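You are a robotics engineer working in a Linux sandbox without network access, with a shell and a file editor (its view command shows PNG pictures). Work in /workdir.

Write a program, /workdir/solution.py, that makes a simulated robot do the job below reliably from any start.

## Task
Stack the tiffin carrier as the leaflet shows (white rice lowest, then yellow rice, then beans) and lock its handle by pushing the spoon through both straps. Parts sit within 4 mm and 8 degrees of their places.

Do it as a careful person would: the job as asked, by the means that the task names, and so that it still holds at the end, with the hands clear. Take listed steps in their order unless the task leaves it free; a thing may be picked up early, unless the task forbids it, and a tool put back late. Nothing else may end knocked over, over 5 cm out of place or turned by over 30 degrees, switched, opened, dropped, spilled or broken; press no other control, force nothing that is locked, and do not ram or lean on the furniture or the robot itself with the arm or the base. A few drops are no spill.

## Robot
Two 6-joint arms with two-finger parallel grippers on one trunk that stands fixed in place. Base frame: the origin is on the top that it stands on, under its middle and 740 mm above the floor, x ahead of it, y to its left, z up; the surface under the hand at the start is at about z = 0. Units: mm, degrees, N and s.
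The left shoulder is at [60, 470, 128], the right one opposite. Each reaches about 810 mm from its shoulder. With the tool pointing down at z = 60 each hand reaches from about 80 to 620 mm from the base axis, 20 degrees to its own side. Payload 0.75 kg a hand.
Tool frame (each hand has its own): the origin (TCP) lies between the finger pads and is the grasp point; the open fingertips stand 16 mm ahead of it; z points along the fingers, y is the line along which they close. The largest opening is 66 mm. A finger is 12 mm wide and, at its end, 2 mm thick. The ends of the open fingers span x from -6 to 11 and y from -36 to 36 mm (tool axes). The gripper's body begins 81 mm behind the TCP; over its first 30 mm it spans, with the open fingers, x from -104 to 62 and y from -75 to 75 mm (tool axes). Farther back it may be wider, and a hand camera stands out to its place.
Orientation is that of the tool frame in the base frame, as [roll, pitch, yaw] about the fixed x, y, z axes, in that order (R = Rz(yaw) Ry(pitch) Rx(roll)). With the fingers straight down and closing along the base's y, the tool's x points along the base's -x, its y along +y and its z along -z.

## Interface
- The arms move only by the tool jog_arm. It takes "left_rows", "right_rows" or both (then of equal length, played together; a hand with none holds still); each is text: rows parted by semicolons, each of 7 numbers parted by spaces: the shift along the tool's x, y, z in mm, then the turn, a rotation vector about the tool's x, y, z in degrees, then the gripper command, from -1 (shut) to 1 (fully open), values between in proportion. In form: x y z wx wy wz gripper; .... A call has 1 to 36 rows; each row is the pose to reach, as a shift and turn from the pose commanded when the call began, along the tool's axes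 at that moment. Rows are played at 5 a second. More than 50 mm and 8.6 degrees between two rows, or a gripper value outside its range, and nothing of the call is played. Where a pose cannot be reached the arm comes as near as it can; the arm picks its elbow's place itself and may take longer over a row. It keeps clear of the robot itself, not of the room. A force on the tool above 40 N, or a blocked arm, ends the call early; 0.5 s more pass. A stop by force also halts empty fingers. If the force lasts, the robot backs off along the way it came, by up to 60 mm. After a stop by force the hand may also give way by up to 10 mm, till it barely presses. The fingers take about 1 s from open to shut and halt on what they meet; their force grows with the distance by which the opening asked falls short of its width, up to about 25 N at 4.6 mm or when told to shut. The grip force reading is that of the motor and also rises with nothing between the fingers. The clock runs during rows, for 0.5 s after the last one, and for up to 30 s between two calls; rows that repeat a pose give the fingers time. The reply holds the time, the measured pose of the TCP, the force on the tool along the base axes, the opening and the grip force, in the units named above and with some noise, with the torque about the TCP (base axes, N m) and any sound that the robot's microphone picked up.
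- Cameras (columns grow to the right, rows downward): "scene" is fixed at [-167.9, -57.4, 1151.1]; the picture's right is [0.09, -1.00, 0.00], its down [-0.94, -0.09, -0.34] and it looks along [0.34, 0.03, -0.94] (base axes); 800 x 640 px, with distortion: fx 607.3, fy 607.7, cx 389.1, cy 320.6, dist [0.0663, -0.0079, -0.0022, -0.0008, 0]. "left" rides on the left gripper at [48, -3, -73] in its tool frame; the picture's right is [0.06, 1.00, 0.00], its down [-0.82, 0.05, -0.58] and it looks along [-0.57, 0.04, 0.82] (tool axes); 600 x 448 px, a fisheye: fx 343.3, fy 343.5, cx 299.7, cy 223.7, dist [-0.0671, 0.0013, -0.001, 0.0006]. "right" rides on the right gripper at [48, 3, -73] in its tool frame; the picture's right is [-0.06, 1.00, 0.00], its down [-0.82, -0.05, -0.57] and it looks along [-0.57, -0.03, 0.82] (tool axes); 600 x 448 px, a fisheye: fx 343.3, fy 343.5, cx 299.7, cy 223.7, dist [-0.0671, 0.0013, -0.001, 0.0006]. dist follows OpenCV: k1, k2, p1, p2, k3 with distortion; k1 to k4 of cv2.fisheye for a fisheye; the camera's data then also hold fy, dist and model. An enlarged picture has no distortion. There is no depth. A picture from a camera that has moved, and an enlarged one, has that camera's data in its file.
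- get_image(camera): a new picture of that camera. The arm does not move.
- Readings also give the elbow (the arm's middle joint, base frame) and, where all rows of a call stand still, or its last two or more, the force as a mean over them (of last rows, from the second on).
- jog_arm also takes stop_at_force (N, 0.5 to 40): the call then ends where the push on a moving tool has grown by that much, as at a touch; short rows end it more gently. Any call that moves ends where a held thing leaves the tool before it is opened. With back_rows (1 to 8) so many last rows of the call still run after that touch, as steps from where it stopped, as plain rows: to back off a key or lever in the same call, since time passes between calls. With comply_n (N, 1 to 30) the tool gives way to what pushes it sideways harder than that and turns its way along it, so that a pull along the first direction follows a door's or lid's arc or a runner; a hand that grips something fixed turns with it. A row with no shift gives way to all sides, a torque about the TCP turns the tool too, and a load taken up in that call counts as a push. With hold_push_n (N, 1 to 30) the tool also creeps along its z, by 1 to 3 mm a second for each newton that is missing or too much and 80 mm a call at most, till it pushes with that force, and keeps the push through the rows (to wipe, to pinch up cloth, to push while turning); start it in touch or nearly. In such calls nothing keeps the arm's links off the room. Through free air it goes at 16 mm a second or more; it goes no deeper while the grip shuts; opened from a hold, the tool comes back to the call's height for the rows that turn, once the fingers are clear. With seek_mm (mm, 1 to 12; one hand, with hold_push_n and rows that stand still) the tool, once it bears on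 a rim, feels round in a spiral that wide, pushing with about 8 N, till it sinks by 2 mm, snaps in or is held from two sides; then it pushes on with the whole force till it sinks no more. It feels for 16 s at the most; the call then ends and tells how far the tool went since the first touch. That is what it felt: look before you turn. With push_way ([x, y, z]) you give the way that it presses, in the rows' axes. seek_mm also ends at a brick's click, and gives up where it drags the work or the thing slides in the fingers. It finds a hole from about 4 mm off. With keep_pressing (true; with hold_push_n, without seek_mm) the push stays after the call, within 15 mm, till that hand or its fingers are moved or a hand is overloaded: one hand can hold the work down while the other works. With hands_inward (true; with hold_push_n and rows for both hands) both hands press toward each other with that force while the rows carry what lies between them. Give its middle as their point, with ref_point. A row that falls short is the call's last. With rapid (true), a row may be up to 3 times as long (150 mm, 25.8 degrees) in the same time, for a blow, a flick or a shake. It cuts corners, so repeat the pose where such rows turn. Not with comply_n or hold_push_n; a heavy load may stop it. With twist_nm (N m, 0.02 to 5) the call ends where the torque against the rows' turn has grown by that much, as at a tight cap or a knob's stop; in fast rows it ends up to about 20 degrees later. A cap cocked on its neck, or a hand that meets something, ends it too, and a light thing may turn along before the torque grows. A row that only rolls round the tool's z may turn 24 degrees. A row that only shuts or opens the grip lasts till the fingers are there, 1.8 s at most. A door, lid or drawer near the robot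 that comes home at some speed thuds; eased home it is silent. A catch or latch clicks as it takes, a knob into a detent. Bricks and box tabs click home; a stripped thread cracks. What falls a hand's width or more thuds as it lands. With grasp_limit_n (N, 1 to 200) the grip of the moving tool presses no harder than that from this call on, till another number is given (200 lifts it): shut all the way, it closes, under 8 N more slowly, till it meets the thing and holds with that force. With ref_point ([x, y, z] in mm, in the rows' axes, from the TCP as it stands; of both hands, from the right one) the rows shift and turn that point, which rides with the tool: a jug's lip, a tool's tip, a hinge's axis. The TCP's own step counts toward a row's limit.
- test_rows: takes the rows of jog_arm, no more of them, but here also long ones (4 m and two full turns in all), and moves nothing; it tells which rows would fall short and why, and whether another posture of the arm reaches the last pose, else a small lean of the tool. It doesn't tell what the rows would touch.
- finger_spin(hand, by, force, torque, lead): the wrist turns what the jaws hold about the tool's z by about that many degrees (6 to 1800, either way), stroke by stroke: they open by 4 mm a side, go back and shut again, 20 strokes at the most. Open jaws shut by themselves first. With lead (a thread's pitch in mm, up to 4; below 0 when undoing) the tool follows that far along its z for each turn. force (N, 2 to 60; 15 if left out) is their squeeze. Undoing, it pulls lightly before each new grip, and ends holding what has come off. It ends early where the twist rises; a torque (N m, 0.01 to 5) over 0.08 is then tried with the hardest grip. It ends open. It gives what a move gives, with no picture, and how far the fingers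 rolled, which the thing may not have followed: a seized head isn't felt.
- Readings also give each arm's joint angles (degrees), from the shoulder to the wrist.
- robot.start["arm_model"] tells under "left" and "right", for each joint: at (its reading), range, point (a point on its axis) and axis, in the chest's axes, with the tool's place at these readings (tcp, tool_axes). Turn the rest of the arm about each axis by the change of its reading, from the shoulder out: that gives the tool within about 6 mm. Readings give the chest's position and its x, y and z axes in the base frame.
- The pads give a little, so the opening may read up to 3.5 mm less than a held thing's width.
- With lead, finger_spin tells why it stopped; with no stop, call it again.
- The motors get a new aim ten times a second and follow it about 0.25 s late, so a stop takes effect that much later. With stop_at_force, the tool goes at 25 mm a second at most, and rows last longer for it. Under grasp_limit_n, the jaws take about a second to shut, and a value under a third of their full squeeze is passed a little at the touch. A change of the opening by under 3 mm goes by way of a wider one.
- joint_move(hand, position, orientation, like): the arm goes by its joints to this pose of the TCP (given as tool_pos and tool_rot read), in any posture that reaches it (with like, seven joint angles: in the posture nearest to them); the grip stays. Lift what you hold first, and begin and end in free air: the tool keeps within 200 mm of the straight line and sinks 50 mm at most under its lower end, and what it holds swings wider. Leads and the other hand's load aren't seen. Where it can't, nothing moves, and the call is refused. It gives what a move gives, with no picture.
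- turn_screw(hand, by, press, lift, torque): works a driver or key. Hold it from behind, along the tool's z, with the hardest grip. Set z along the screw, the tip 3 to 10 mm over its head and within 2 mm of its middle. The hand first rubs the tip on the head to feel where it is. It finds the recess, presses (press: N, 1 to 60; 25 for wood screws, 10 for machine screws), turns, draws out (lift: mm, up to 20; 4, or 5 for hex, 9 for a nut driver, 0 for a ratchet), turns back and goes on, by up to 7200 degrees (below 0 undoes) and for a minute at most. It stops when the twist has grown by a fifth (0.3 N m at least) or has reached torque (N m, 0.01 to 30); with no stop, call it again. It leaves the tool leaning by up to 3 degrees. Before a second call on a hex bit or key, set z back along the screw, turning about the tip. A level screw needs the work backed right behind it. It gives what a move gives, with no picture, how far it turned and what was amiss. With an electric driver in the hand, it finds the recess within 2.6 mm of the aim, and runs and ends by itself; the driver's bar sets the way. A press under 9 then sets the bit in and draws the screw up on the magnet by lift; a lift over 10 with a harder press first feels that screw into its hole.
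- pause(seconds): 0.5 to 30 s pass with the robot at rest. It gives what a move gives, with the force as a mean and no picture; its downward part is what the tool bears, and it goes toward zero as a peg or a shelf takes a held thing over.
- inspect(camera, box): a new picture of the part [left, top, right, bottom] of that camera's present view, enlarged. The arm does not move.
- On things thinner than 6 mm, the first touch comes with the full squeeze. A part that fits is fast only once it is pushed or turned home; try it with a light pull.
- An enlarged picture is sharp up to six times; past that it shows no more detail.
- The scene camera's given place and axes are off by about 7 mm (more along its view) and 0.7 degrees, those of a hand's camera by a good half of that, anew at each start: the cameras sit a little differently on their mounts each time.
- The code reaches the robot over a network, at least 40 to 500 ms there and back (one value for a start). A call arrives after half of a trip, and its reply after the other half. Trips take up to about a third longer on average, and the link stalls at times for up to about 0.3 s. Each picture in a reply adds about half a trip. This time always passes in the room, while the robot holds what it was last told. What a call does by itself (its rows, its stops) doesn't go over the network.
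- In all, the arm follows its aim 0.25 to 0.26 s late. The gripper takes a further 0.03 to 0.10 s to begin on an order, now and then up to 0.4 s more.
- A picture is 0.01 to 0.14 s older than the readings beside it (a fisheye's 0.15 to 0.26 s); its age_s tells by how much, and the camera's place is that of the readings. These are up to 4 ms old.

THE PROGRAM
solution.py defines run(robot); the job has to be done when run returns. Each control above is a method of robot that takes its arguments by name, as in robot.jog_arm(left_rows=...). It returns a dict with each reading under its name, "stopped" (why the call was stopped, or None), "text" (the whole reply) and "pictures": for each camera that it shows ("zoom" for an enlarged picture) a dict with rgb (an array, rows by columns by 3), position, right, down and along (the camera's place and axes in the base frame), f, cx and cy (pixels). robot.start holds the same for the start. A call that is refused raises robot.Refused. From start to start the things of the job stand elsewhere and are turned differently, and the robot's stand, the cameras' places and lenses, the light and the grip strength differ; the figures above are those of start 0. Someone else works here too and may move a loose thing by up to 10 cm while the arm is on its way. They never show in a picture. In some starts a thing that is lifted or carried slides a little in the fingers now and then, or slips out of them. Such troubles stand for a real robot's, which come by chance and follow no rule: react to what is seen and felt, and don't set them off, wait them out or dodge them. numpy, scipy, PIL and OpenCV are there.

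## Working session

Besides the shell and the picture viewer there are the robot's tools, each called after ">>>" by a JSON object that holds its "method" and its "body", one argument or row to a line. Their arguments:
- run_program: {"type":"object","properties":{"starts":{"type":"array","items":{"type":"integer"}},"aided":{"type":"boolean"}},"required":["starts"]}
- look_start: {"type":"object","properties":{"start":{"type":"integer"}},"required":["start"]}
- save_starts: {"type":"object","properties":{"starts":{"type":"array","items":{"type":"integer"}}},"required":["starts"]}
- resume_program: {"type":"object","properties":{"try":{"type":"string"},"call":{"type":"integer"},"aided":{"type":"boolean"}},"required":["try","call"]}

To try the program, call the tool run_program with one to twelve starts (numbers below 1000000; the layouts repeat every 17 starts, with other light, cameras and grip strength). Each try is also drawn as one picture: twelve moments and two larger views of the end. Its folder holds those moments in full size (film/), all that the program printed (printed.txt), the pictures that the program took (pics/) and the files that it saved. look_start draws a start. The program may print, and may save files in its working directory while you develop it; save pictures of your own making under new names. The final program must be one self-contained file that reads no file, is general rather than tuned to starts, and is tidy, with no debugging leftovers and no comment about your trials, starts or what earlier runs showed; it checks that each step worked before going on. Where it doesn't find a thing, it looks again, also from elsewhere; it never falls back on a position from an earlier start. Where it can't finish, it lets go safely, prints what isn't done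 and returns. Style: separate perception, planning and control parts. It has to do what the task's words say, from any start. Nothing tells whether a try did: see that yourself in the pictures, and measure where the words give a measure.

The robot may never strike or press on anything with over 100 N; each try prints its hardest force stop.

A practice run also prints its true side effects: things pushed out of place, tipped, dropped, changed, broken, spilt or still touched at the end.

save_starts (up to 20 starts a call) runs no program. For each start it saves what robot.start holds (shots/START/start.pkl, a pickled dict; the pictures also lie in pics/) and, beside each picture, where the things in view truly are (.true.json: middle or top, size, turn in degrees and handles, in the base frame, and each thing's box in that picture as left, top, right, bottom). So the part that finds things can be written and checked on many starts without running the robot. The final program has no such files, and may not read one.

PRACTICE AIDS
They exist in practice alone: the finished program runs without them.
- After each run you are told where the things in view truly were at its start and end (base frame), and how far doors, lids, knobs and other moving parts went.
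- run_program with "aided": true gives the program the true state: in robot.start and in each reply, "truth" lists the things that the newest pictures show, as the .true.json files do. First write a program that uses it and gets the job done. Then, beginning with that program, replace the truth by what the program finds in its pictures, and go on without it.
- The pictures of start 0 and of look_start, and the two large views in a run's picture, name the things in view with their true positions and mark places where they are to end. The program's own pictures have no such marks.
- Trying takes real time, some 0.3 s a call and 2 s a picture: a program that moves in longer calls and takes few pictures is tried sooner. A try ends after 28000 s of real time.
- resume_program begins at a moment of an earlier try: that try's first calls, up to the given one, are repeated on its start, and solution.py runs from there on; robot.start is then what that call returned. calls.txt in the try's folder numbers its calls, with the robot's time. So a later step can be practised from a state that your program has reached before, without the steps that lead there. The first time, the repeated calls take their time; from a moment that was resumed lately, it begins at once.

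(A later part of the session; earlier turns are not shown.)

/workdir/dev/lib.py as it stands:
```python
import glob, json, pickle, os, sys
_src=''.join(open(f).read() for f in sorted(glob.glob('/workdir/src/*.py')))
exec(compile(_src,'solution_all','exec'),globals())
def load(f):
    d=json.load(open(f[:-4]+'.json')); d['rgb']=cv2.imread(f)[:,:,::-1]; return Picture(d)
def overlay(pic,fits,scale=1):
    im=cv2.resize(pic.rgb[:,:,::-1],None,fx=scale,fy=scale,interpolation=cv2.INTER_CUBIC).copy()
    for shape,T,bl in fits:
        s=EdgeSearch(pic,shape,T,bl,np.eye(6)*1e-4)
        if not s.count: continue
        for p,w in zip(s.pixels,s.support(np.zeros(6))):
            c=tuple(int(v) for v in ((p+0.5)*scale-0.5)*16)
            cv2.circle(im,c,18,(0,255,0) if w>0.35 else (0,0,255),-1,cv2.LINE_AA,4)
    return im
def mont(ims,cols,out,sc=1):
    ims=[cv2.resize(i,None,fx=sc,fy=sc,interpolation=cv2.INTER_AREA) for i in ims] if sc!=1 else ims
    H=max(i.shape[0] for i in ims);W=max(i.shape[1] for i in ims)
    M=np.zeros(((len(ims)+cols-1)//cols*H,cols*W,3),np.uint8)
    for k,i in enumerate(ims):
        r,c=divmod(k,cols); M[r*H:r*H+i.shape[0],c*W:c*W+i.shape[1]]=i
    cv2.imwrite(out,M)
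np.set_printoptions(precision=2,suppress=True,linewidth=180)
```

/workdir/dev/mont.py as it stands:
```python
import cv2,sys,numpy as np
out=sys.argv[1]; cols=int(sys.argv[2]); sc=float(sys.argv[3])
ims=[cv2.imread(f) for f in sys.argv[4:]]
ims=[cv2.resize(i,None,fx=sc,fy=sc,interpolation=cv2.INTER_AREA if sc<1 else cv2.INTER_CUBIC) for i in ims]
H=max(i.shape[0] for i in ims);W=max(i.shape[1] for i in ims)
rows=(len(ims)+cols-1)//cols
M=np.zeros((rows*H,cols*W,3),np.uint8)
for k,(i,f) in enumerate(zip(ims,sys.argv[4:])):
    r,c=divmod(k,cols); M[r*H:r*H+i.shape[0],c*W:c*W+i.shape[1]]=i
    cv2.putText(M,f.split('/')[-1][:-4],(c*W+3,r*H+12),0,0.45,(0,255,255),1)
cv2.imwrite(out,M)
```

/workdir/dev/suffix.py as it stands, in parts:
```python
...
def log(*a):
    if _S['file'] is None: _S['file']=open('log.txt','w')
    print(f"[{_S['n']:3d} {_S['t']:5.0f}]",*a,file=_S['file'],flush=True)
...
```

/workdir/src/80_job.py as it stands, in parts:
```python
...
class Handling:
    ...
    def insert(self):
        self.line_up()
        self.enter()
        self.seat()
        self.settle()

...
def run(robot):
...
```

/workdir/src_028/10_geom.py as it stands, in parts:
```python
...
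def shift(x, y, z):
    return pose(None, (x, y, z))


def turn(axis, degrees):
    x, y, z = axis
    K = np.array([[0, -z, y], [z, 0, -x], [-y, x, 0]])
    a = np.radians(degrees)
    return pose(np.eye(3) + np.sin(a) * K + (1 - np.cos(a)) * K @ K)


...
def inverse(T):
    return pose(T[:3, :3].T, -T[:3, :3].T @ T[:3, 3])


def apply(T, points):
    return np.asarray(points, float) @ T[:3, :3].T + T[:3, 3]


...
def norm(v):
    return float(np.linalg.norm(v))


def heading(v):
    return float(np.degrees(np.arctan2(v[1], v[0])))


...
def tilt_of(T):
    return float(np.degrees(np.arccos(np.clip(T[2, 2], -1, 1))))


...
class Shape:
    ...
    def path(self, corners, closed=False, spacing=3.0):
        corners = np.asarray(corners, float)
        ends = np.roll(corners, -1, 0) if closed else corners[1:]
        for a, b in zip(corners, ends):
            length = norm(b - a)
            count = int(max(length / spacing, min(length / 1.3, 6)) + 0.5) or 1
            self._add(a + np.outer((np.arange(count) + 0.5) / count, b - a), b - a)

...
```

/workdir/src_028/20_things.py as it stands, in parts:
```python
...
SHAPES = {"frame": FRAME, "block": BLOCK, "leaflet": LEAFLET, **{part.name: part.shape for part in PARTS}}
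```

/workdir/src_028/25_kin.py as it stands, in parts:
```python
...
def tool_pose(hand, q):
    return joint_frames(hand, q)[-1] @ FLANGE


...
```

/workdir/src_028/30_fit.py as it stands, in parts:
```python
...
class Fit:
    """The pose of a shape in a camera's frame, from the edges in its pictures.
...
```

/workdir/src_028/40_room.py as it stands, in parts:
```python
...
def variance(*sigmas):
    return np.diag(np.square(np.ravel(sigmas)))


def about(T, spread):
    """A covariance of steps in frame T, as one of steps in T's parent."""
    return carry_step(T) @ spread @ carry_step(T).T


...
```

>>> {"method": "run_program", "body": {
  "starts": [1031,2040,2041,2042,2043,2044,2045,2047,2048,2050,2052,2055],
  "aided": true
}}

```text
start 1031: the program ran to its end; ended at 750 s after 440 calls; force stops 0; side effects: none; picture: runs/028_start1031/film.png
truly, at the start (base frame, mm): tiffin carrier frame middle [335.0, 187.0, 92.0], turned 13.0 degrees; deep tiffin tier middle [292.0, 29.0, 29.0], turned -171.0 degrees; medium tiffin tier middle [405.0, 522.0, 25.0], turned -177.0 degrees; shallow tiffin tier middle [229.0, 338.0, 21.0], turned -91.0 degrees; tiffin lid middle [355.0, -178.0, 12.0], turned -58.0 degrees; carrier handle middle [464.0, 347.0, 29.0], turned -83.0 degrees; locking spoon middle [132.0, -142.0, 23.0], turned -117.0 degrees; spoon block middle [129.0, -148.0, 12.0], turned -117.0 degrees; leaflet middle [620.0, -246.0, 133.0], turned -99.0 degrees
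truly, at the end (base frame, mm): tiffin carrier frame middle [337.0, 184.0, 92.0], turned 13.0 degrees; deep tiffin tier middle [336.0, 182.0, 32.0], turned 13.0 degrees; medium tiffin tier middle [471.0, 376.0, 25.0], turned -143.0 degrees; shallow tiffin tier middle [229.0, 338.0, 21.0], turned -91.0 degrees; tiffin lid middle [355.0, -178.0, 12.0], turned -58.0 degrees; carrier handle middle [531.0, 312.0, 29.0], turned -133.0 degrees; locking spoon middle [132.0, -142.0, 23.0], turned -117.0 degrees; leaflet middle [620.0, -246.0, 133.0], turned -99.0 degrees
FAULT white rice z84 d173
Trouble with the white rice: inj
FAULT yellow rice z173 d188
Trouble with the yellow rice: inj
Trouble with the yellow rice: not found: yellow rice
Trouble with the yellow rice: not found: yellow rice
Trouble with the yellow rice: not found: yellow rice
Giving up: the yellow rice could not be brought into the carrier
Not in the carrier: yellow rice, beans, lid, handle, spoon
calls 440 sim 750s real 1316s

start 2040: the program ran to its end; ended at 1125 s after 504 calls; force stops 0; side effects: none; picture: runs/028_start2040/film.png
truly, at the start (base frame, mm): tiffin carrier frame middle [229.0, -57.0, 92.0], turned -44.0 degrees; deep tiffin tier middle [328.0, -232.0, 29.0], turned -95.0 degrees; medium tiffin tier middle [278.0, 173.0, 25.0], turned 11.0 degrees; shallow tiffin tier middle [408.0, -34.0, 21.0], turned 143.0 degrees; tiffin lid middle [309.0, -496.0, 12.0], turned 117.0 degrees; carrier handle middle [445.0, 255.0, 29.0], turned 108.0 degrees; locking spoon middle [193.0, -303.0, 23.0], turned -116.0 degrees; leaflet middle [595.0, -393.0, 133.0], turned -91.0 degrees; spoon block middle [190.0, -310.0, 12.0], turned -116.0 degrees
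truly, at the end (base frame, mm): tiffin carrier frame middle [238.0, -39.0, 92.0], turned -28.0 degrees; deep tiffin tier middle [239.0, -39.0, 32.0], turned -29.0 degrees; medium tiffin tier middle [239.0, -39.0, 82.0], turned -29.0 degrees; shallow tiffin tier middle [240.0, -38.0, 124.0], turned 152.0 degrees; tiffin lid middle [240.0, -37.0, 153.0], turned -72.0 degrees; carrier handle middle [236.0, -39.0, 194.0], turned 152.0 degrees; locking spoon middle [250.0, -45.0, 167.0], turned -28.0 degrees; spoon block middle [189.0, -312.0, 12.0], turned -116.0 degrees; leaflet middle [595.0, -393.0, 133.0], turned -91.0 degrees
Trouble with the white rice: the right arm was stopped: stopped in row 22 (right hand): the held thing left the tool; the commanded pose is now the measured one
Trouble with the white rice: the right arm was stopped: stopped in row 9 (right hand): the held thing left the tool; the commanded pose is now the measured one
Trouble with the yellow rice: the left arm was stopped: stopped in row 12 (left hand): the held thing left the tool; the commanded pose is now the measured one
FAULT yellow rice z199 d2
Trouble with the yellow rice: inj
Trouble with the yellow rice: the left arm does not reach
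FAULT spoon z35 d174
Trouble with the spoon: inj
FAULT spoon z92 d211
Trouble with the spoon: inj
The carrier is stacked and locked.
calls 504 sim 1125s real 1857s

start 2041: the program ran to its end; ended at 781 s after 471 calls; force stops 0; side effects: none; picture: runs/028_start2041/film.png
truly, at the start (base frame, mm): tiffin carrier frame middle [419.0, 81.0, 92.0], turned 178.0 degrees; deep tiffin tier middle [245.0, 15.0, 29.0], turned -180.0 degrees; medium tiffin tier middle [381.0, 474.0, 25.0], turned 61.0 degrees; shallow tiffin tier middle [115.0, 199.0, 21.0], turned -57.0 degrees; tiffin lid middle [322.0, -211.0, 12.0], turned -52.0 degrees; carrier handle middle [516.0, 305.0, 29.0], turned -31.0 degrees; locking spoon middle [158.0, -272.0, 23.0], turned -70.0 degrees; spoon block middle [161.0, -279.0, 12.0], turned -70.0 degrees; leaflet middle [625.0, -238.0, 133.0], turned -97.0 degrees
truly, at the end (base frame, mm): tiffin carrier frame middle [419.0, 82.0, 92.0], turned 178.0 degrees; deep tiffin tier middle [419.0, 82.0, 32.0], turned 177.0 degrees; medium tiffin tier middle [418.0, 82.0, 82.0], turned -2.0 degrees; shallow tiffin tier middle [419.0, 81.0, 124.0], turned 178.0 degrees; tiffin lid middle [420.0, 81.0, 153.0], turned -70.0 degrees; carrier handle middle [420.0, 82.0, 194.0], turned 178.0 degrees; locking spoon middle [405.0, 81.0, 167.0], turned 178.0 degrees; spoon block middle [161.0, -279.0, 12.0], turned -70.0 degrees
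FAULT beans z142 d201
Trouble with the beans: inj
FAULT lid z36 d199
Trouble with the lid: inj
FAULT spoon z87 d358
Trouble with the spoon: inj
FAULT spoon z80 d217
Trouble with the spoon: inj
The carrier is stacked and locked.
calls 471 sim 781s real 1496s

start 2042: the program ran to its end; ended at 1249 s after 687 calls; force stops 0; side effects: tiffin medium was dropped, not set down; tiffin handle was dropped, not set down; picture: runs/028_start2042/film.png
truly, at the start (base frame, mm): tiffin carrier frame middle [393.0, 138.0, 92.0], turned 102.0 degrees; deep tiffin tier middle [159.0, -52.0, 29.0], turned 80.0 degrees; medium tiffin tier middle [266.0, 472.0, 25.0], turned -158.0 degrees; shallow tiffin tier middle [203.0, 165.0, 21.0], turned 22.0 degrees; tiffin lid middle [307.0, -100.0, 12.0], turned 0.0 degrees; carrier handle middle [242.0, 312.0, 29.0], turned 141.0 degrees; locking spoon middle [64.0, -258.0, 23.0], turned -93.0 degrees; leaflet middle [528.0, -236.0, 133.0], turned -95.0 degrees; spoon block middle [63.0, -265.0, 12.0], turned -93.0 degrees
truly, at the end (base frame, mm): tiffin carrier frame middle [393.0, 138.0, 92.0], turned 102.0 degrees; deep tiffin tier middle [393.0, 137.0, 32.0], turned -77.0 degrees; medium tiffin tier middle [394.0, 137.0, 82.0], turned 103.0 degrees; shallow tiffin tier middle [395.0, 137.0, 124.0], turned 102.0 degrees; tiffin lid middle [395.0, 137.0, 153.0], turned -22.0 degrees; carrier handle middle [388.0, 309.0, 15.0], turned 106.0 degrees; locking spoon middle [64.0, -258.0, 23.0], turned -93.0 degrees; leaflet middle [528.0, -236.0, 133.0], turned -95.0 degrees; spoon block middle [63.0, -265.0, 12.0], turned -93.0 degrees
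FAULT white rice z46 d287
Trouble with the white rice: inj
FAULT yellow rice z150 d254
Trouble with the yellow rice: inj
Trouble with the yellow rice: the left arm was stopped: stopped in row 10 (left hand): the held thing left the tool; the commanded pose is now the measured one
FAULT handle z233 d158
Trouble with the handle: inj
Trouble with the handle: not found: handle
Trouble with the handle: not found: handle
Trouble with the handle: not found: handle
Giving up: the handle could not be brought into the carrier
Not in the carrier: handle, spoon
calls 687 sim 1248s real 1954s

start 2043: the program ran to its end; ended at 965 s after 625 calls; force stops 0; side effects: tiffin handle was dropped, not set down; tiffin medium was dropped, not set down; picture: runs/028_start2043/film.png
truly, at the start (base frame, mm): tiffin carrier frame middle [406.0, -13.0, 92.0], turned 15.0 degrees; deep tiffin tier middle [227.0, -84.0, 29.0], turned 153.0 degrees; medium tiffin tier middle [484.0, 261.0, 25.0], turned 31.0 degrees; shallow tiffin tier middle [240.0, 141.0, 21.0], turned 124.0 degrees; tiffin lid middle [401.0, -354.0, 12.0], turned -90.0 degrees; carrier handle middle [595.0, 72.0, 29.0], turned -25.0 degrees; locking spoon middle [256.0, -309.0, 23.0], turned -120.0 degrees; spoon block middle [252.0, -316.0, 12.0], turned -120.0 degrees; leaflet middle [605.0, -248.0, 133.0], turned -93.0 degrees
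truly, at the end (base frame, mm): tiffin carrier frame middle [409.0, -16.0, 92.0], turned 16.0 degrees; deep tiffin tier middle [409.0, -17.0, 32.0], turned -164.0 degrees; medium tiffin tier middle [410.0, -16.0, 82.0], turned 16.0 degrees; shallow tiffin tier middle [409.0, -17.0, 124.0], turned -164.0 degrees; tiffin lid middle [409.0, -16.0, 153.0], turned -89.0 degrees; carrier handle middle [535.0, -6.0, 27.0], turned 31.0 degrees; locking spoon middle [256.0, -309.0, 23.0], turned -120.0 degrees; spoon block middle [252.0, -316.0, 12.0], turned -120.0 degrees; leaflet middle [605.0, -248.0, 133.0], turned -93.0 degrees
Trouble with the white rice: the white rice is not where it was
FAULT yellow rice z236 d155
Trouble with the yellow rice: inj
FAULT handle z226 d159
Trouble with the handle: inj
Trouble with the handle: not found: handle
Trouble with the handle: not found: handle
Trouble with the handle: not found: handle
Giving up: the handle could not be brought into the carrier
Not in the carrier: handle, spoon
calls 625 sim 965s real 1785s

start 2044: the program ran to its end; ended at 1217 s after 629 calls; force stops 0; side effects: none; picture: runs/028_start2044/film.png
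truly, at the start (base frame, mm): tiffin carrier frame middle [359.0, 40.0, 92.0], turned 166.0 degrees; deep tiffin tier middle [200.0, -96.0, 29.0], turned -98.0 degrees; medium tiffin tier middle [468.0, 377.0, 25.0], turned 64.0 degrees; shallow tiffin tier middle [279.0, 286.0, 21.0], turned 131.0 degrees; tiffin lid middle [374.0, -184.0, 12.0], turned -178.0 degrees; carrier handle middle [484.0, 159.0, 29.0], turned 95.0 degrees; locking spoon middle [264.0, -348.0, 23.0], turned -77.0 degrees; spoon block middle [265.0, -355.0, 12.0], turned -77.0 degrees; leaflet middle [658.0, -228.0, 133.0], turned -91.0 degrees
truly, at the end (base frame, mm): tiffin carrier frame middle [360.0, 41.0, 92.0], turned 167.0 degrees; deep tiffin tier middle [360.0, 42.0, 32.0], turned 167.0 degrees; medium tiffin tier middle [360.0, 42.0, 82.0], turned -13.0 degrees; shallow tiffin tier middle [361.0, 41.0, 124.0], turned 167.0 degrees; tiffin lid middle [360.0, 41.0, 153.0], turned 162.0 degrees; carrier handle middle [359.0, 41.0, 194.0], turned 167.0 degrees; locking spoon middle [347.0, 43.0, 167.0], turned 166.0 degrees; spoon block middle [262.0, -359.0, 12.0], turned -74.0 degrees
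FAULT yellow rice z53 d340
Trouble with the yellow rice: inj
FAULT beans z120 d208
Trouble with the beans: inj
Trouble with the beans: the beans has slid toward the fingertips
FAULT lid z243 d163
Trouble with the lid: inj
FAULT spoon z118 d325
Trouble with the spoon: inj
Trouble with the spoon: the spoon has slid toward the fingertips
FAULT spoon z193 d184
Trouble with the spoon: inj
Trouble with the spoon: the spoon is not where it was
The carrier is stacked and locked.
calls 629 sim 1217s real 1967s

start 2045: the program ran to its end; ended at 975 s after 508 calls; force stops 0; side effects: none; picture: runs/028_start2045/film.png
truly, at the start (base frame, mm): tiffin carrier frame middle [252.0, 69.0, 92.0], turned -59.0 degrees; deep tiffin tier middle [205.0, -128.0, 29.0], turned 95.0 degrees; medium tiffin tier middle [379.0, 418.0, 25.0], turned -61.0 degrees; shallow tiffin tier middle [74.0, 232.0, 21.0], turned 60.0 degrees; tiffin lid middle [358.0, -119.0, 12.0], turned 59.0 degrees; carrier handle middle [365.0, 248.0, 29.0], turned 14.0 degrees; locking spoon middle [286.0, -357.0, 23.0], turned -109.0 degrees; leaflet middle [579.0, -233.0, 133.0], turned -92.0 degrees; spoon block middle [284.0, -364.0, 12.0], turned -109.0 degrees
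truly, at the end (base frame, mm): tiffin carrier frame middle [252.0, 68.0, 92.0], turned -59.0 degrees; deep tiffin tier middle [252.0, 67.0, 32.0], turned -59.0 degrees; medium tiffin tier middle [252.0, 68.0, 82.0], turned -60.0 degrees; shallow tiffin tier middle [252.0, 67.0, 124.0], turned 121.0 degrees; tiffin lid middle [253.0, 68.0, 153.0], turned 120.0 degrees; carrier handle middle [253.0, 68.0, 194.0], turned -60.0 degrees; locking spoon middle [258.0, 56.0, 167.0], turned -59.0 degrees; spoon block middle [284.0, -364.0, 12.0], turned -109.0 degrees; leaflet middle [579.0, -233.0, 133.0], turned -92.0 degrees
FAULT white rice z61 d158
Trouble with the white rice: inj
FAULT yellow rice z113 d289
Trouble with the yellow rice: inj
FAULT beans z211 d170
Trouble with the beans: inj
FAULT handle z134 d162
Trouble with the handle: inj
FAULT spoon z156 d237
Trouble with the spoon: inj
The carrier is stacked and locked.
calls 508 sim 975s real 1781s

start 2047: the program ran to its end; ended at 1051 s after 597 calls; force stops 0; side effects: none; picture: runs/028_start2047/film.png
truly, at the start (base frame, mm): tiffin carrier frame middle [377.0, 42.0, 92.0], turned -91.0 degrees; deep tiffin tier middle [222.0, -17.0, 29.0], turned -172.0 degrees; medium tiffin tier middle [271.0, 417.0, 25.0], turned 64.0 degrees; shallow tiffin tier middle [152.0, 202.0, 21.0], turned -117.0 degrees; tiffin lid middle [391.0, -123.0, 12.0], turned -59.0 degrees; carrier handle middle [472.0, 198.0, 29.0], turned 109.0 degrees; locking spoon middle [229.0, -349.0, 23.0], turned -69.0 degrees; leaflet middle [604.0, -164.0, 133.0], turned -92.0 degrees; spoon block middle [231.0, -356.0, 12.0], turned -69.0 degrees
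truly, at the end (base frame, mm): tiffin carrier frame middle [380.0, 39.0, 92.0], turned -90.0 degrees; deep tiffin tier middle [381.0, 39.0, 32.0], turned -90.0 degrees; medium tiffin tier middle [381.0, 39.0, 82.0], turned -90.0 degrees; shallow tiffin tier middle [381.0, 39.0, 124.0], turned -90.0 degrees; tiffin lid middle [381.0, 40.0, 153.0], turned -32.0 degrees; carrier handle middle [380.0, 39.0, 194.0], turned 90.0 degrees; locking spoon middle [381.0, 25.0, 167.0], turned -91.0 degrees; spoon block middle [230.0, -356.0, 12.0], turned -69.0 degrees
FAULT white rice z112 d164
Trouble with the white rice: inj
FAULT yellow rice z94 d280
Trouble with the yellow rice: inj
Trouble with the yellow rice: the left arm was stopped: stopped in row 9 (left hand): the held thing left the tool; the commanded pose is now the measured one
Trouble with the yellow rice: the yellow rice is not where it was
Trouble with the beans: the left arm was stopped: stopped in row 10 (left hand): the held thing left the tool; the commanded pose is now the measured one
Trouble with the beans: the beans has left the hand
FAULT lid z60 d201
Trouble with the lid: inj
FAULT spoon z119 d312
Trouble with the spoon: inj
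FAULT spoon z167 d180
Trouble with the spoon: inj
The carrier is stacked and locked.
calls 597 sim 1051s real 1883s

start 2048: the program ran to its end; ended at 614 s after 370 calls; force stops 0; side effects: none; picture: runs/028_start2048/film.png
truly, at the start (base frame, mm): tiffin carrier frame middle [277.0, 141.0, 92.0], turned -77.0 degrees; deep tiffin tier middle [387.0, -53.0, 29.0], turned -152.0 degrees; medium tiffin tier middle [360.0, 469.0, 25.0], turned 172.0 degrees; shallow tiffin tier middle [469.0, 120.0, 21.0], turned 29.0 degrees; tiffin lid middle [312.0, -250.0, 12.0], turned -137.0 degrees; carrier handle middle [253.0, 302.0, 29.0], turned 15.0 degrees; locking spoon middle [142.0, -152.0, 23.0], turned -98.0 degrees; spoon block middle [141.0, -159.0, 12.0], turned -98.0 degrees; leaflet middle [612.0, -202.0, 133.0], turned -90.0 degrees
truly, at the end (base frame, mm): tiffin carrier frame middle [269.0, 142.0, 92.0], turned -78.0 degrees; deep tiffin tier middle [387.0, 90.0, 49.0], turned 152.0 degrees; medium tiffin tier middle [360.0, 469.0, 25.0], turned 172.0 degrees; shallow tiffin tier middle [476.0, 120.0, 21.0], turned 33.0 degrees; tiffin lid middle [312.0, -250.0, 12.0], turned -137.0 degrees; carrier handle middle [253.0, 302.0, 29.0], turned 15.0 degrees; locking spoon middle [142.0, -152.0, 23.0], turned -98.0 degrees
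FAULT white rice z225 d85
Trouble with the white rice: inj
Trouble with the white rice: not found: white rice
Trouble with the white rice: not found: white rice
Trouble with the white rice: not found: white rice
Giving up: the white rice could not be brought into the carrier
Not in the carrier: white rice, yellow rice, beans, lid, handle, spoon
calls 370 sim 614s real 1115s

start 2050: the program ran to its end; ended at 1072 s after 537 calls; force stops 0; side effects: none; picture: runs/028_start2050/film.png
truly, at the start (base frame, mm): tiffin carrier frame middle [211.0, 66.0, 92.0], turned 106.0 degrees; deep tiffin tier middle [194.0, -116.0, 29.0], turned -2.0 degrees; medium tiffin tier middle [252.0, 409.0, 25.0], turned -175.0 degrees; shallow tiffin tier middle [523.0, 15.0, 21.0], turned 146.0 degrees; tiffin lid middle [350.0, -115.0, 12.0], turned -8.0 degrees; carrier handle middle [340.0, 279.0, 29.0], turned -39.0 degrees; locking spoon middle [298.0, -323.0, 23.0], turned -89.0 degrees; spoon block middle [298.0, -330.0, 12.0], turned -89.0 degrees; leaflet middle [555.0, -321.0, 133.0], turned -86.0 degrees
truly, at the end (base frame, mm): tiffin carrier frame middle [211.0, 66.0, 92.0], turned 106.0 degrees; deep tiffin tier middle [211.0, 66.0, 32.0], turned -73.0 degrees; medium tiffin tier middle [211.0, 67.0, 82.0], turned 106.0 degrees; shallow tiffin tier middle [220.0, 65.0, 138.0], turned 134.0 degrees; tiffin lid middle [350.0, -115.0, 12.0], turned -8.0 degrees; carrier handle middle [340.0, 279.0, 29.0], turned -39.0 degrees; locking spoon middle [298.0, -323.0, 23.0], turned -89.0 degrees; spoon block middle [298.0, -330.0, 12.0], turned -89.0 degrees; leaflet middle [555.0, -321.0, 133.0], turned -86.0 degrees
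Trouble with the white rice: the left arm finds no free way
FAULT yellow rice z61 d327
Trouble with the yellow rice: inj
Trouble with the yellow rice: the yellow rice is not where it was
FAULT beans z206 d7
Trouble with the beans: inj
Trouble with the beans: not found: beans
Trouble with the beans: not found: beans
Trouble with the beans: not found: beans
Giving up: the beans could not be brought into the carrier
Not in the carrier: beans, lid, handle, spoon
calls 537 sim 1072s real 1642s

start 2052: the program ran to its end; ended at 1015 s after 571 calls; force stops 0; side effects: none; picture: runs/028_start2052/film.png
truly, at the start (base frame, mm): tiffin carrier frame middle [180.0, -15.0, 92.0], turned -11.0 degrees; deep tiffin tier middle [497.0, 143.0, 29.0], turned 101.0 degrees; medium tiffin tier middle [502.0, 346.0, 25.0], turned 90.0 degrees; shallow tiffin tier middle [310.0, 241.0, 21.0], turned -155.0 degrees; tiffin lid middle [420.0, -85.0, 12.0], turned 173.0 degrees; carrier handle middle [348.0, 103.0, 29.0], turned 6.0 degrees; locking spoon middle [284.0, -215.0, 23.0], turned -113.0 degrees; spoon block middle [281.0, -222.0, 12.0], turned -113.0 degrees; leaflet middle [647.0, -183.0, 133.0], turned -94.0 degrees
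truly, at the end (base frame, mm): tiffin carrier frame middle [181.0, -16.0, 92.0], turned -11.0 degrees; deep tiffin tier middle [181.0, -16.0, 32.0], turned -11.0 degrees; medium tiffin tier middle [180.0, -17.0, 82.0], turned -11.0 degrees; shallow tiffin tier middle [181.0, -17.0, 124.0], turned 169.0 degrees; tiffin lid middle [180.0, -15.0, 153.0], turned 116.0 degrees; carrier handle middle [180.0, -15.0, 194.0], turned 169.0 degrees; locking spoon middle [192.0, -19.0, 167.0], turned -10.0 degrees; spoon block middle [294.0, -224.0, 12.0], turned -106.0 degrees
FAULT white rice z213 d55
Trouble with the white rice: inj
FAULT yellow rice z78 d410
Trouble with the yellow rice: inj
Trouble with the handle: the handle is not where it was
Trouble with the spoon: the spoon has slid toward the fingertips
Trouble with the spoon: the spoon has slid toward the fingertips
Trouble with the spoon: the right arm was stopped: stopped in row 7 (right hand): the held thing left the tool; the commanded pose is now the measured one
FAULT spoon z139 d188
Trouble with the spoon: inj
FAULT spoon z71 d168
Trouble with the spoon: inj
Trouble with the spoon: the spoon has left the hand
The carrier is stacked and locked.
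calls 571 sim 1015s real 1858s

start 2055: the program ran to its end; ended at 1107 s after 644 calls; force stops 0; side effects: none; picture: runs/028_start2055/film.png
truly, at the start (base frame, mm): tiffin carrier frame middle [97.0, 143.0, 92.0], turned 43.0 degrees; deep tiffin tier middle [244.0, -63.0, 29.0], turned 84.0 degrees; medium tiffin tier middle [95.0, 313.0, 25.0], turned -172.0 degrees; shallow tiffin tier middle [262.0, 172.0, 21.0], turned -90.0 degrees; tiffin lid middle [269.0, -341.0, 12.0], turned 14.0 degrees; carrier handle middle [323.0, 339.0, 29.0], turned 19.0 degrees; locking spoon middle [118.0, -296.0, 23.0], turned -124.0 degrees; leaflet middle [492.0, -119.0, 133.0], turned -94.0 degrees; spoon block middle [114.0, -302.0, 12.0], turned -124.0 degrees
truly, at the end (base frame, mm): tiffin carrier frame middle [99.0, 139.0, 92.0], turned 43.0 degrees; deep tiffin tier middle [98.0, 137.0, 32.0], turned -137.0 degrees; medium tiffin tier middle [98.0, 137.0, 82.0], turned 43.0 degrees; shallow tiffin tier middle [99.0, 138.0, 124.0], turned 43.0 degrees; tiffin lid middle [99.0, 139.0, 153.0], turned -171.0 degrees; carrier handle middle [100.0, 139.0, 194.0], turned 43.0 degrees; locking spoon middle [109.0, 147.0, 167.0], turned 43.0 degrees; spoon block middle [113.0, -302.0, 12.0], turned -124.0 degrees
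FAULT lid z140 d397
Trouble with the lid: inj
Trouble with the lid: the left arm was stopped: stopped in row 7 (left hand): the held thing left the tool; the commanded pose is now the measured one
FAULT handle z213 d69
Trouble with the handle: inj
Trouble with the handle: the left arm was stopped: stopped in row 18 (left hand): the held thing left the tool; the commanded pose is now the measured one
FAULT spoon z179 d207
Trouble with the spoon: inj
FAULT spoon z105 d226
Trouble with the spoon: inj
The carrier is stacked and locked.
calls 644 sim 1107s real 1966s
```

```bash
cd /workdir; python3 dev/mont.py /tmp/m.png 3 0.8 $(for s in 1031 2042 2043 2048 2050; do ls runs/028_start$s/film/11_*; done); for s in 1031 2042 2043 2048 2050; do echo == $s; awk '/== FAULT/{buf=""} {buf=buf"\n"$0} END{print buf}' runs/028_start$s/log.txt | grep "FAULT\|identify\|colours" | cut -c1-140 | head -12; done
```

```text
== 1031
[143   269] == FAULT yellow rice [422.2 347.8 173.1] 188
[146   274] == identify None [328.2 184.7] 
[148   274] == identify None [328.2 184.7]  yellow rice: n281 0.52 0.51 0.51 0.50
[154   303] == identify None [328.2 184.7]  yellow rice: n389 0.36 0.34 0.31 0.31
== 2042
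[333   644] == FAULT handle [360.1 293.5 233. ] 158
[337   650] == identify None [391.9 138.8]  handle: n242 0.20 0.19 0.18 0.17
[338   650] == identify None [391.9 138.8]  handle: n327 0.24 0.18 0.18 0.18
[343   685] == identify None [358.  304.7]  handle: n379 0.42 0.12
[345   685] == identify None [391.9 138.8]  handle: n395 0.16 0.15 0.14 0.13
[349   710] == identify None [515. 405.]  handle: n186 0.01
[350   710] == identify None [391.9 138.8]  handle: n227 0.18 0.18 0.17 0.15
[354   727] == identify None [291.7 160.3]  handle: n70 0.19 0.04
[358   731] == identify None [358.  299.7]  handle: n418 0.44 0.44 0.11
[361   735] == identify None [303.  104.7]  handle: n71 0.20 0.04
[365   740] == identify None [380. 310.]  handle: n388 0.37
[368   743] == identify None [470. 160.]  handle: n0 0.00
== 2043
[298   499] == FAULT handle [504.7 111.3 225.8] 159
[301   504] == identify None [410.6 -17.5] 
[302   504] == identify None [410.6 -17.5]  handle: n415 0.18 0.18 0.16 0.16
[306   527] == identify None [514.9  45.1]  handle: n435 0.28 0.18
[307   527] == identify None [338.3  53.1]  handle: n156 0.11 0.04
[308   527] == identify None [410.6 -17.5]  handle: n282 0.25 0.25 0.25 0.22
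[312   544] == identify None [410.6 -17.5]  handle: n168 0.38 0.34 0.33 0.33
[320   566] == identify None [404.7 -17. ]  handle: n157 0.10 0.06
[321   566] == identify None [500.3  37.8]  handle: n277 0.38 0.24
[325   569] == identify None [313.   15.3]  handle: n70 0.25 0.05
[348   601] == identify None [311.7   5.3]  handle: n125 0.12 0.05
[351   604] == identify None [409.9 -20.1]  handle: n40 0.31 0.06
== 2048
[ 62   103] == FAULT white rice [356.  119.2 224.8] 85
[ 66   108] == identify None [274.5 142.8]  white rice: n236 0.35 0.35 0.34 0.34
[ 68   108] == identify None [274.5 142.8]  white rice: n304 0.46 0.45 0.18 0.17
[ 73   136] == identify None [274.5 142.8]  white rice: n231 0.41 0.18 0.18 0.18
[ 79   165] == identify None [274.5 142.8]  white rice: n297 0.32 0.30 0.30 0.30
[108   218] == identify None [  0. -20.]  white rice: n191 0.12 0.09 0.07 0.06
[119   235] == identify None [20. 30.]  white rice: n289 0.11 0.11 0.11 0.10
[123   240] == identify None [ 5. 25.]  white rice: n272 0.12 0.11 0.11 0.11
[160   295] == identify None [  5. -30.]  white rice: n288 0.10 0.10 0.10 0.09
[220   391] == identify None [15. 30.]  white rice: n291 0.11 0.10 0.09 0.09
[319   541] == identify None [20. 30.]  white rice: n287 0.10 0.10 0.10 0.10
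[334   561] == identify None [ 20. -25.]  white rice: n238 0.11 0.11 0.11 0.11
== 2050
[240   501] == FAULT beans [217.4  58.  206.3] 7
[244   507] == identify None [211.   60.7]  beans: n333 0.36 0.34 0.31 0.31
[247   507] == colours right beans False [ 0  0  0  0  0 48  0]
[247   507] == identify None [211.   60.7]  beans: n311 0.57 0.57 0.22 0.21
[253   543] == identify None [211.   60.7]  beans: n286 0.25 0.24 0.24 0.23
[259   572] == identify None [211.   60.7]  beans: n305 0.21 0.21 0.19 0.19
```

View /tmp/m.png

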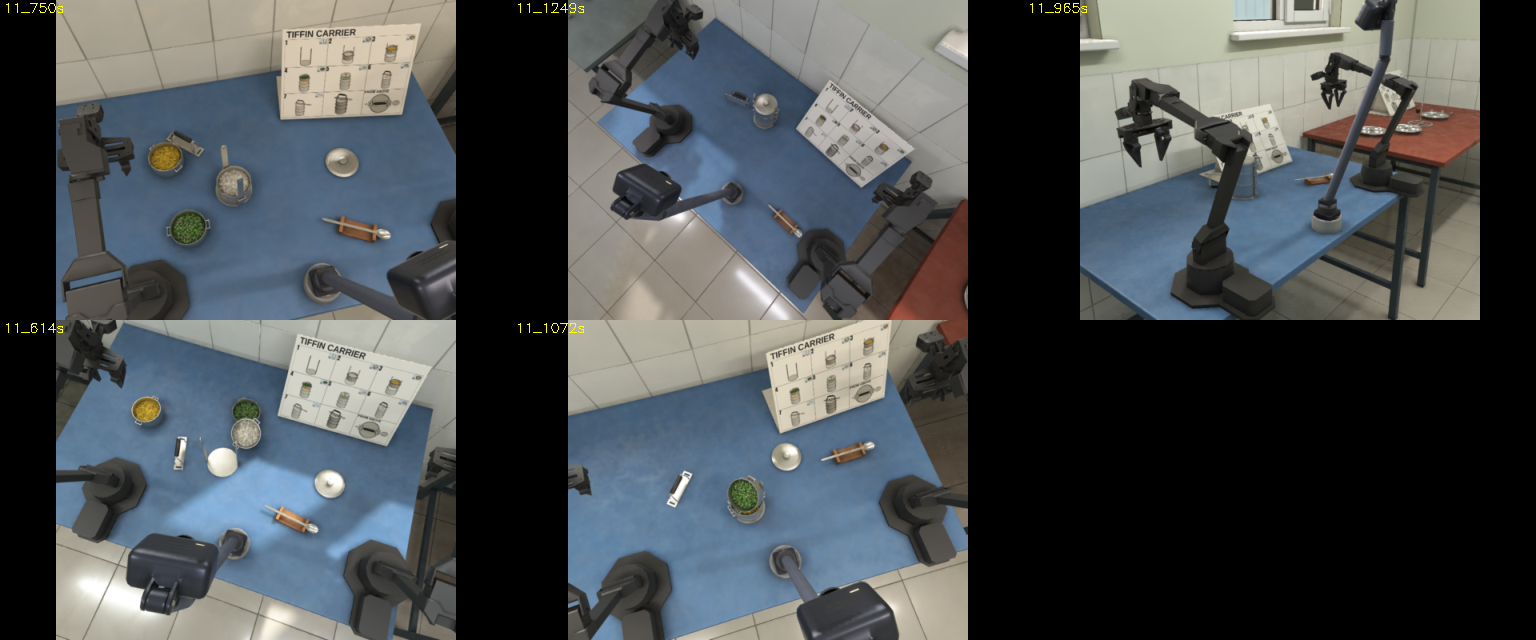

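```bash
cd /workdir; cat > /tmp/lastpics.py <<'E'
import sys; sys.path.insert(0,'/workdir/dev')
from lib import *
def picmap(d):
    ns=[int(l.split()[0]) for l in open(d+'/calls.txt') if 'inspect' in l or 'get_image' in l]
    return dict(zip(ns,sorted(glob.glob(d+'/pics/*.png'))[3:]))
if __name__=='__main__':
    import subprocess
    fs=[]
    for a in sys.argv[3:]:
        r,ns=a.split(':'); m=picmap('/workdir/runs/'+r)
        fs+=[m[int(n)] if n[0]!='o' else f'/workdir/runs/{r}/ov_{int(n[1:]):03d}.jpg' for n in ns.split(',')]
    subprocess.run(['python3','/workdir/dev/mont.py','/tmp/m.png',sys.argv[1],sys.argv[2]]+fs)
E
for s in 2042 2043 2048 2050; do python3 - <<E
import pickle
f=pickle.load(open('/workdir/runs/028_start$s/log.pkl','rb'))[0]
for x in f[::-1]:
    k=[o for n,o in x['truth'].items() if n=={2042:'handle',2043:'handle',2048:'white rice',2050:'beans'}[$s]]
    if k: print($s,x['n'],k[0]); break
E
done; python3 /tmp/lastpics.py 4 0.6 028_start2042:342,o343,o358,o365 028_start2043:305,o306,320,o321 028_start2048:72,o73,78,o79 028_start2050:o244,o247,o253,o259
```

```text
2042 678 {'name': 'carrier handle', 'centre': [388.0, 309.0, 15.0], 'size': [132.0, 34.0, 58.0], 'yaw': 106.0, 'tilt': 111, 'foot_top_z': [-11.0, 42.0]}
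2043 620 {'name': 'carrier handle', 'centre': [535.0, -6.0, 27.0], 'size': [132.0, 34.0, 58.0], 'yaw': 31.0, 'tilt': 153, 'foot_top_z': [-7.0, 60.0]}
2048 365 {'name': 'deep tiffin tier', 'centre': [387.0, 90.0, 49.0], 'size': [124.0, 104.0, 58.0], 'yaw': 152.0, 'tilt': 33, 'foot_top_z': [-19.0, 118.0]}
2050 532 {'name': 'shallow tiffin tier', 'centre': [220.0, 65.0, 138.0], 'size': [124.0, 104.0, 42.0], 'yaw': 134.0, 'tilt': 38, 'foot_top_z': [79.0, 197.0]}
```

View /tmp/m.png

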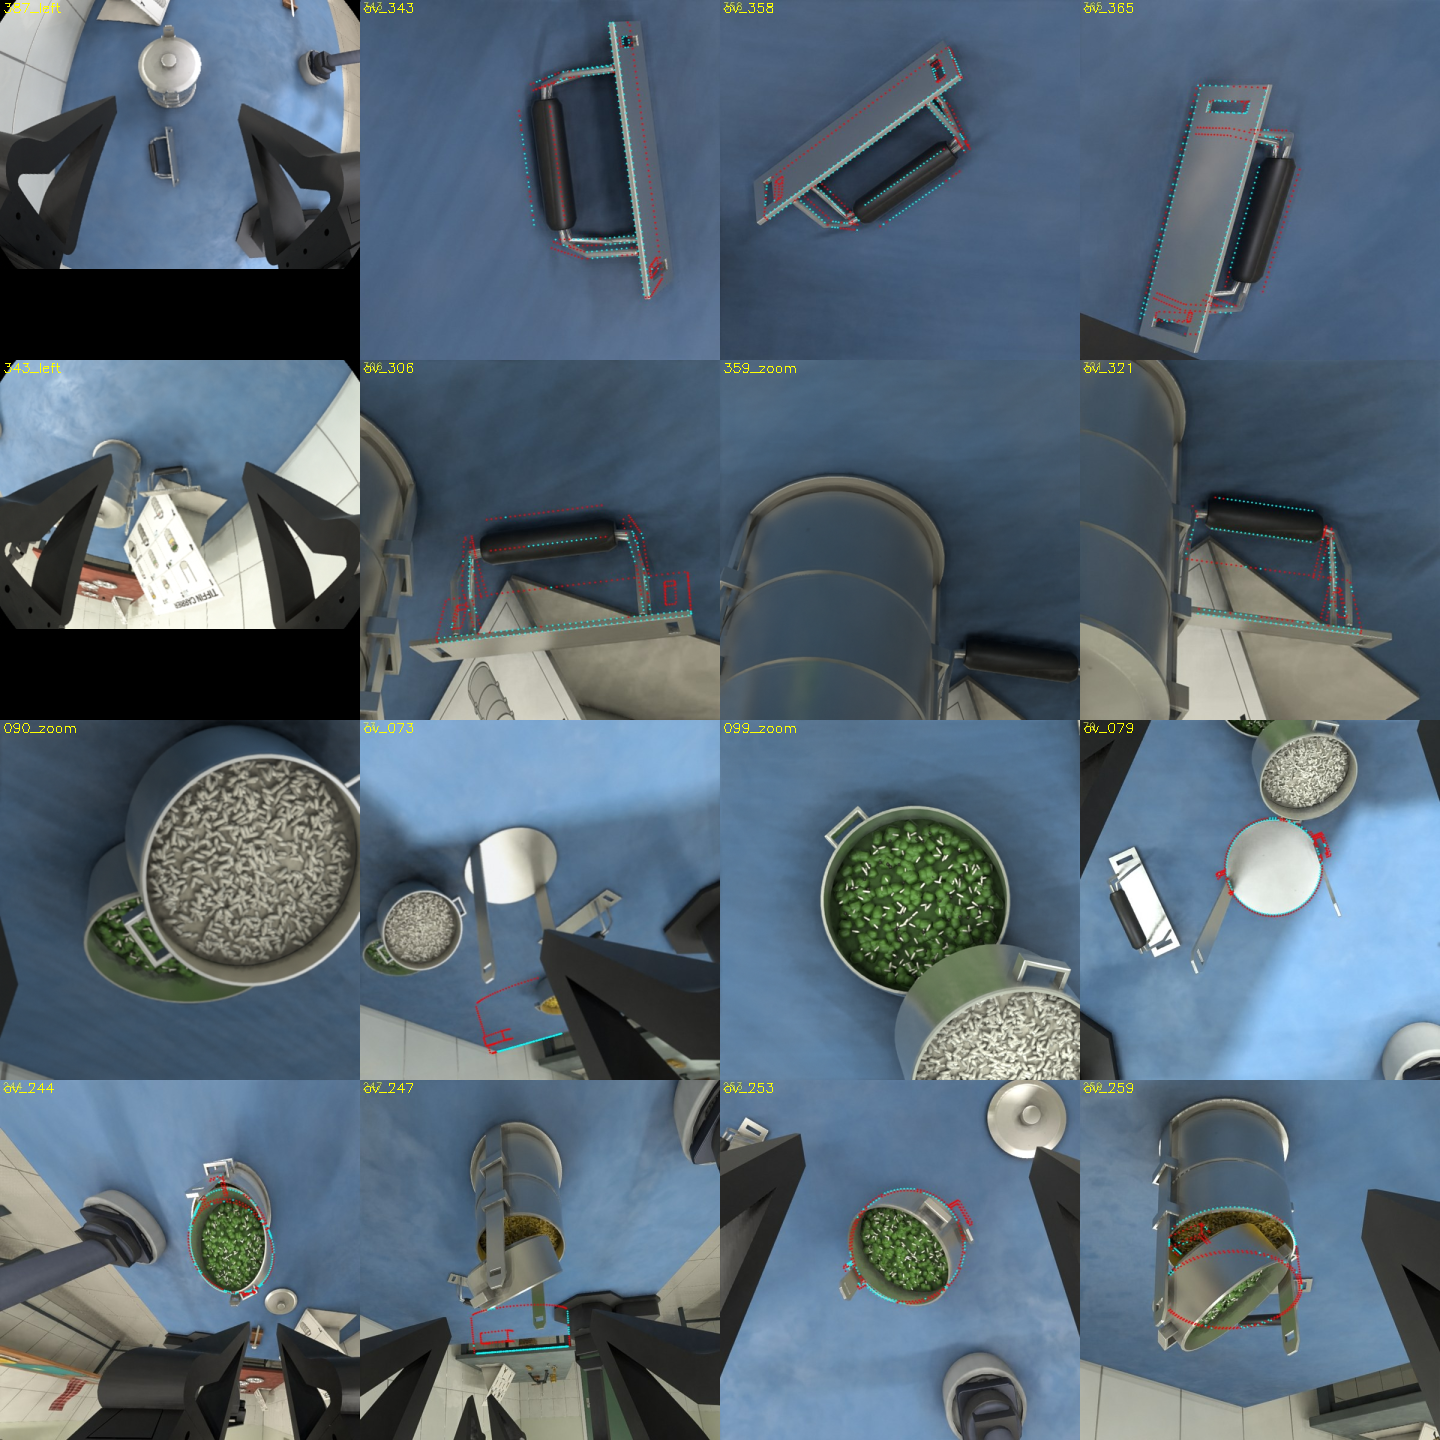

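```bash
cd /workdir; python3 - <<'E'
import pickle,glob,collections
for d in sorted(glob.glob('runs/0[12]*')):
    try: f=pickle.load(open(d+'/log.pkl','rb'))[0]
    except Exception: continue
    for name in ('handle','lid','spoon'):
        c=collections.Counter((o['tilt'],o['centre'][2]) for x in f for n,o in x.get('truth',{}).items() if n==name and o['tilt']>(60 if name!='lid' else 30) and name not in x['holder'])
        if c: print(d[5:],name,c.most_common(4))
E
grep -h "own colours" runs/028*/log.txt | cut -c26- | awk '{print}' | sort | awk 'NR%3==0'
```

```text
s beans [ 0  0 45  0  3  0  0] [ 0  0 34  0  2 12  0]
s beans [ 0  0 48  0  0  0  0] [ 0  0 29  0  2 17  0]
s beans [ 0  0 48  0  0  0  0] [ 0  0 35  0  0 13  0]
s white rice [ 0  0  0  0 48  0  0] [ 0  0  0  0 33 15  0]
s white rice [ 0  0  0  0 48  0  0] [ 0  0  0  0 40  8  0]
s white rice [ 0  0  0  0 48  0  0] [ 0  0  0  0 41  7  0]
s yellow rice [ 0 23  0 25  0  0  0] [ 0 44  0  0  1  3  0]
s yellow rice [ 0 45  0  0  0  3  0] [ 0 38  0  3  0  7  0]
s yellow rice [ 0 48  0  0  0  0  0] [ 0 32  0  0  0 16  0]
s yellow rice [ 0 48  0  0  0  0  0] [ 0 40  0  0  0  8  0]Traceback (most recent call last):
  File "<stdin>", line 6, in <module>
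    self.update(iterable, **kwds)
    ~~~~~~~~~~~^^^^^^^^^^^^^^^^^^
    _count_elements(self, iterable)
    ~~~~~~~~~~~~~~~^^^^^^^^^^^^^^^^
  File "<stdin>", line 6, in <genexpr>
AttributeError: 'str' object has no attribute 'get'
```

```bash
cd /workdir; python3 - <<'E'
import pickle,glob,collections
for d in sorted(glob.glob('runs/01[5-9]*')+glob.glob('runs/02*')):
    try: f=pickle.load(open(d+'/log.pkl','rb'))[0]
    except Exception: continue
    for name in ('handle','lid','spoon'):
        c=collections.Counter((o['tilt'],o['centre'][2]) for x in f for n,o in x.get('truth',{}).items() if n==name and o['tilt']>(60 if name!='lid' else 30) and name not in x['holder'])
        if c: print(d[5:],name,c.most_common(4))
E
grep -h "own colours" runs/028*/log.txt | wc -l;  grep -h "own colours" runs/028*/log.txt | grep yellow | cut -c38-64 | sort | head -4; grep -h "== colours.*False" runs/028*/log.txt
```

```text
017_start16 spoon [((180, 4.0), 28), ((166, 26.0), 14)]
018_start16 spoon [((95, 42.0), 41)]
019_start78 spoon [((62, 86.0), 9)]
020_start85 handle [((92, 16.0), 4)]
020_start88 spoon [((180, 171.0), 6), ((180, 12.0), 3)]
028_start2042 handle [((111, 15.0), 18)]
028_start2043 handle [((153, 27.0), 24)]
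028_start2055 handle [((92, 16.0), 11)]
31
e [ 0 23  0 25  0  0  0] [ 
e [ 0 25  0  0  0 23  0] [ 
e [ 0 29  0  3 16  0  0] [ 
e [ 0 45  0  0  0  3  0] [ 
[130   227] == colours right yellow rice False [ 0  0  0  0 48  0  0]
[247   507] == colours right beans False [ 0  0  0  0  0 48  0]
```

```bash
cd /workdir; cat > /tmp/tlean2.py <<'E'
import sys,time; sys.path.insert(0,'/tmp')
from lastpics import *
def ctx(d,n):
    fits=pickle.load(open(d+'/log.pkl','rb'))[0]
    return min(fits,key=lambda f:abs(f['n']-n)),fits
def test(run,n,name,mouth,label=''):
    d='/workdir/runs/'+run; m=picmap(d); pic=load(m[n]); f,fits=ctx(d,n)
    # true camera from the nearest fit of the same hand, else the given pose
    cam=pic.given_pose
    same=[g for g in fits if norm(tool_pose(g['hand'],g['read'][g['hand']])[:3,3]-cam[:3,3])<100]
    if same:
        g=min(same,key=lambda g:abs(g['n']-n)); 
        if abs(g['n']-n)<3: cam=g['cam']
    back=inverse(cam); h=SHAPES[name].high[2]
    bl=[(SHAPES[k],back@T,0.6) for k,T in f['poses'].items() if k not in(name,'leaflet','block')]
    res=[]; t0=time.time()
    for tilt,way in [(0,0)]+[(t,w) for t,c in ((20,6),(38,9)) for w in np.arange(c)*360/c]:
      for yaw in (0,90):
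        T=shift(*mouth)@turn(Z,way)@turn(X,tilt)@turn(Z,yaw-way)@shift(0,0,-h)
        sp=about(shift(0,0,h),variance(8,8,14,7,7,15))+variance(3,3,3,1,1,1)
        g=Fit([pic],SHAPES[name],back@T,sp,bl); res.append((g.quality if g.count>100 else 0,g,T,sp))
    res.sort(key=lambda r:-r[0]); q,g,T,sp=res[0]
    print(run,n,f'{time.time()-t0:.0f}s',[round(r[0],2) for r in res[:6]],apply(cam@g.T,(0,0,h/2)),round(tilt_of(cam@g.T)),end=' -> ')
    G=sorted((Fit([pic],SHAPES[name],back@T@turn(Z,a),sp,bl) for a in range(0,180,12)),key=lambda g:-g.quality); g=G[0]
    print([round(r.quality,2) for r in G[:4]],apply(cam@g.T,(0,0,h/2)),round(tilt_of(cam@g.T)),round(heading((cam@g.T)[:3,0])))
    return overlay(pic,[(SHAPES[name],g.T,bl)])
ims=[test('028_start2048',72,'white rice',(380,82,70)),test('028_start2048',73,'white rice',(380,82,70)),test('028_start2048',79,'white rice',(380,82,70)),
 test('028_start2048',79,'white rice',(270,142,70)),
 test('028_start2050',244,'beans',(211,66,160)),test('028_start2050',253,'beans',(211,66,160)),test('028_start2050',259,'beans',(211,66,160)),test('028_start2050',247,'beans',(211,66,160))]
mont(ims,4,'/tmp/m.png',0.6)
E
python3 /tmp/tlean2.py
```

```text
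028_start2048 72 4s [0.65, 0.62, 0.4, 0.37, 0.37, 0.37] [385.16  90.98  49.16] 33 -> [0.78, 0.78, 0.78, 0.69] [385.14  90.95  49.2 ] 33 152
028_start2048 73 4s [0.45, 0.43, 0.42, 0.42, 0.42, 0.41] [389.39  93.65  45.37] 31 -> [0.45, 0.45, 0.39, 0.39] [383.3   90.49  52.15] 34 151
028_start2048 79 4s [0.58, 0.52, 0.42, 0.41, 0.35, 0.35] [382.76  88.55  49.96] 33 -> [0.58, 0.58, 0.58, 0.58] [382.76  88.55  49.96] 33 -28
028_start2048 79 4s [0.31, 0.31, 0.3, 0.3, 0.29, 0.29] [270.42 136.21  20.51] 20 -> [0.31, 0.31, 0.31, 0.3] [270.42 136.21  20.51] 20 99
028_start2050 244 4s [0.56, 0.54, 0.53, 0.5, 0.44, 0.41] [228.57  73.55 131.79] 37 -> [0.67, 0.66, 0.66, 0.6] [228.53  73.54 131.82] 37 129
028_start2050 253 4s [0.51, 0.51, 0.49, 0.47, 0.41, 0.32] [218.96  61.14 138.33] 38 -> [0.61, 0.6, 0.6, 0.52] [218.94  61.21 138.36] 38 133
028_start2050 259 3s [0.55, 0.55, 0.53, 0.51, 0.51, 0.51] [218.18  59.59 139.25] 38 -> [0.62, 0.55, 0.55, 0.55] [218.35  59.79 139.09] 38 132
028_start2050 247 3s [0.57, 0.53, 0.52, 0.51, 0.5, 0.5] [221.88  68.54 149.84] 33 -> [0.66, 0.64, 0.64, 0.64] [221.93  68.61 149.82] 33 128
```

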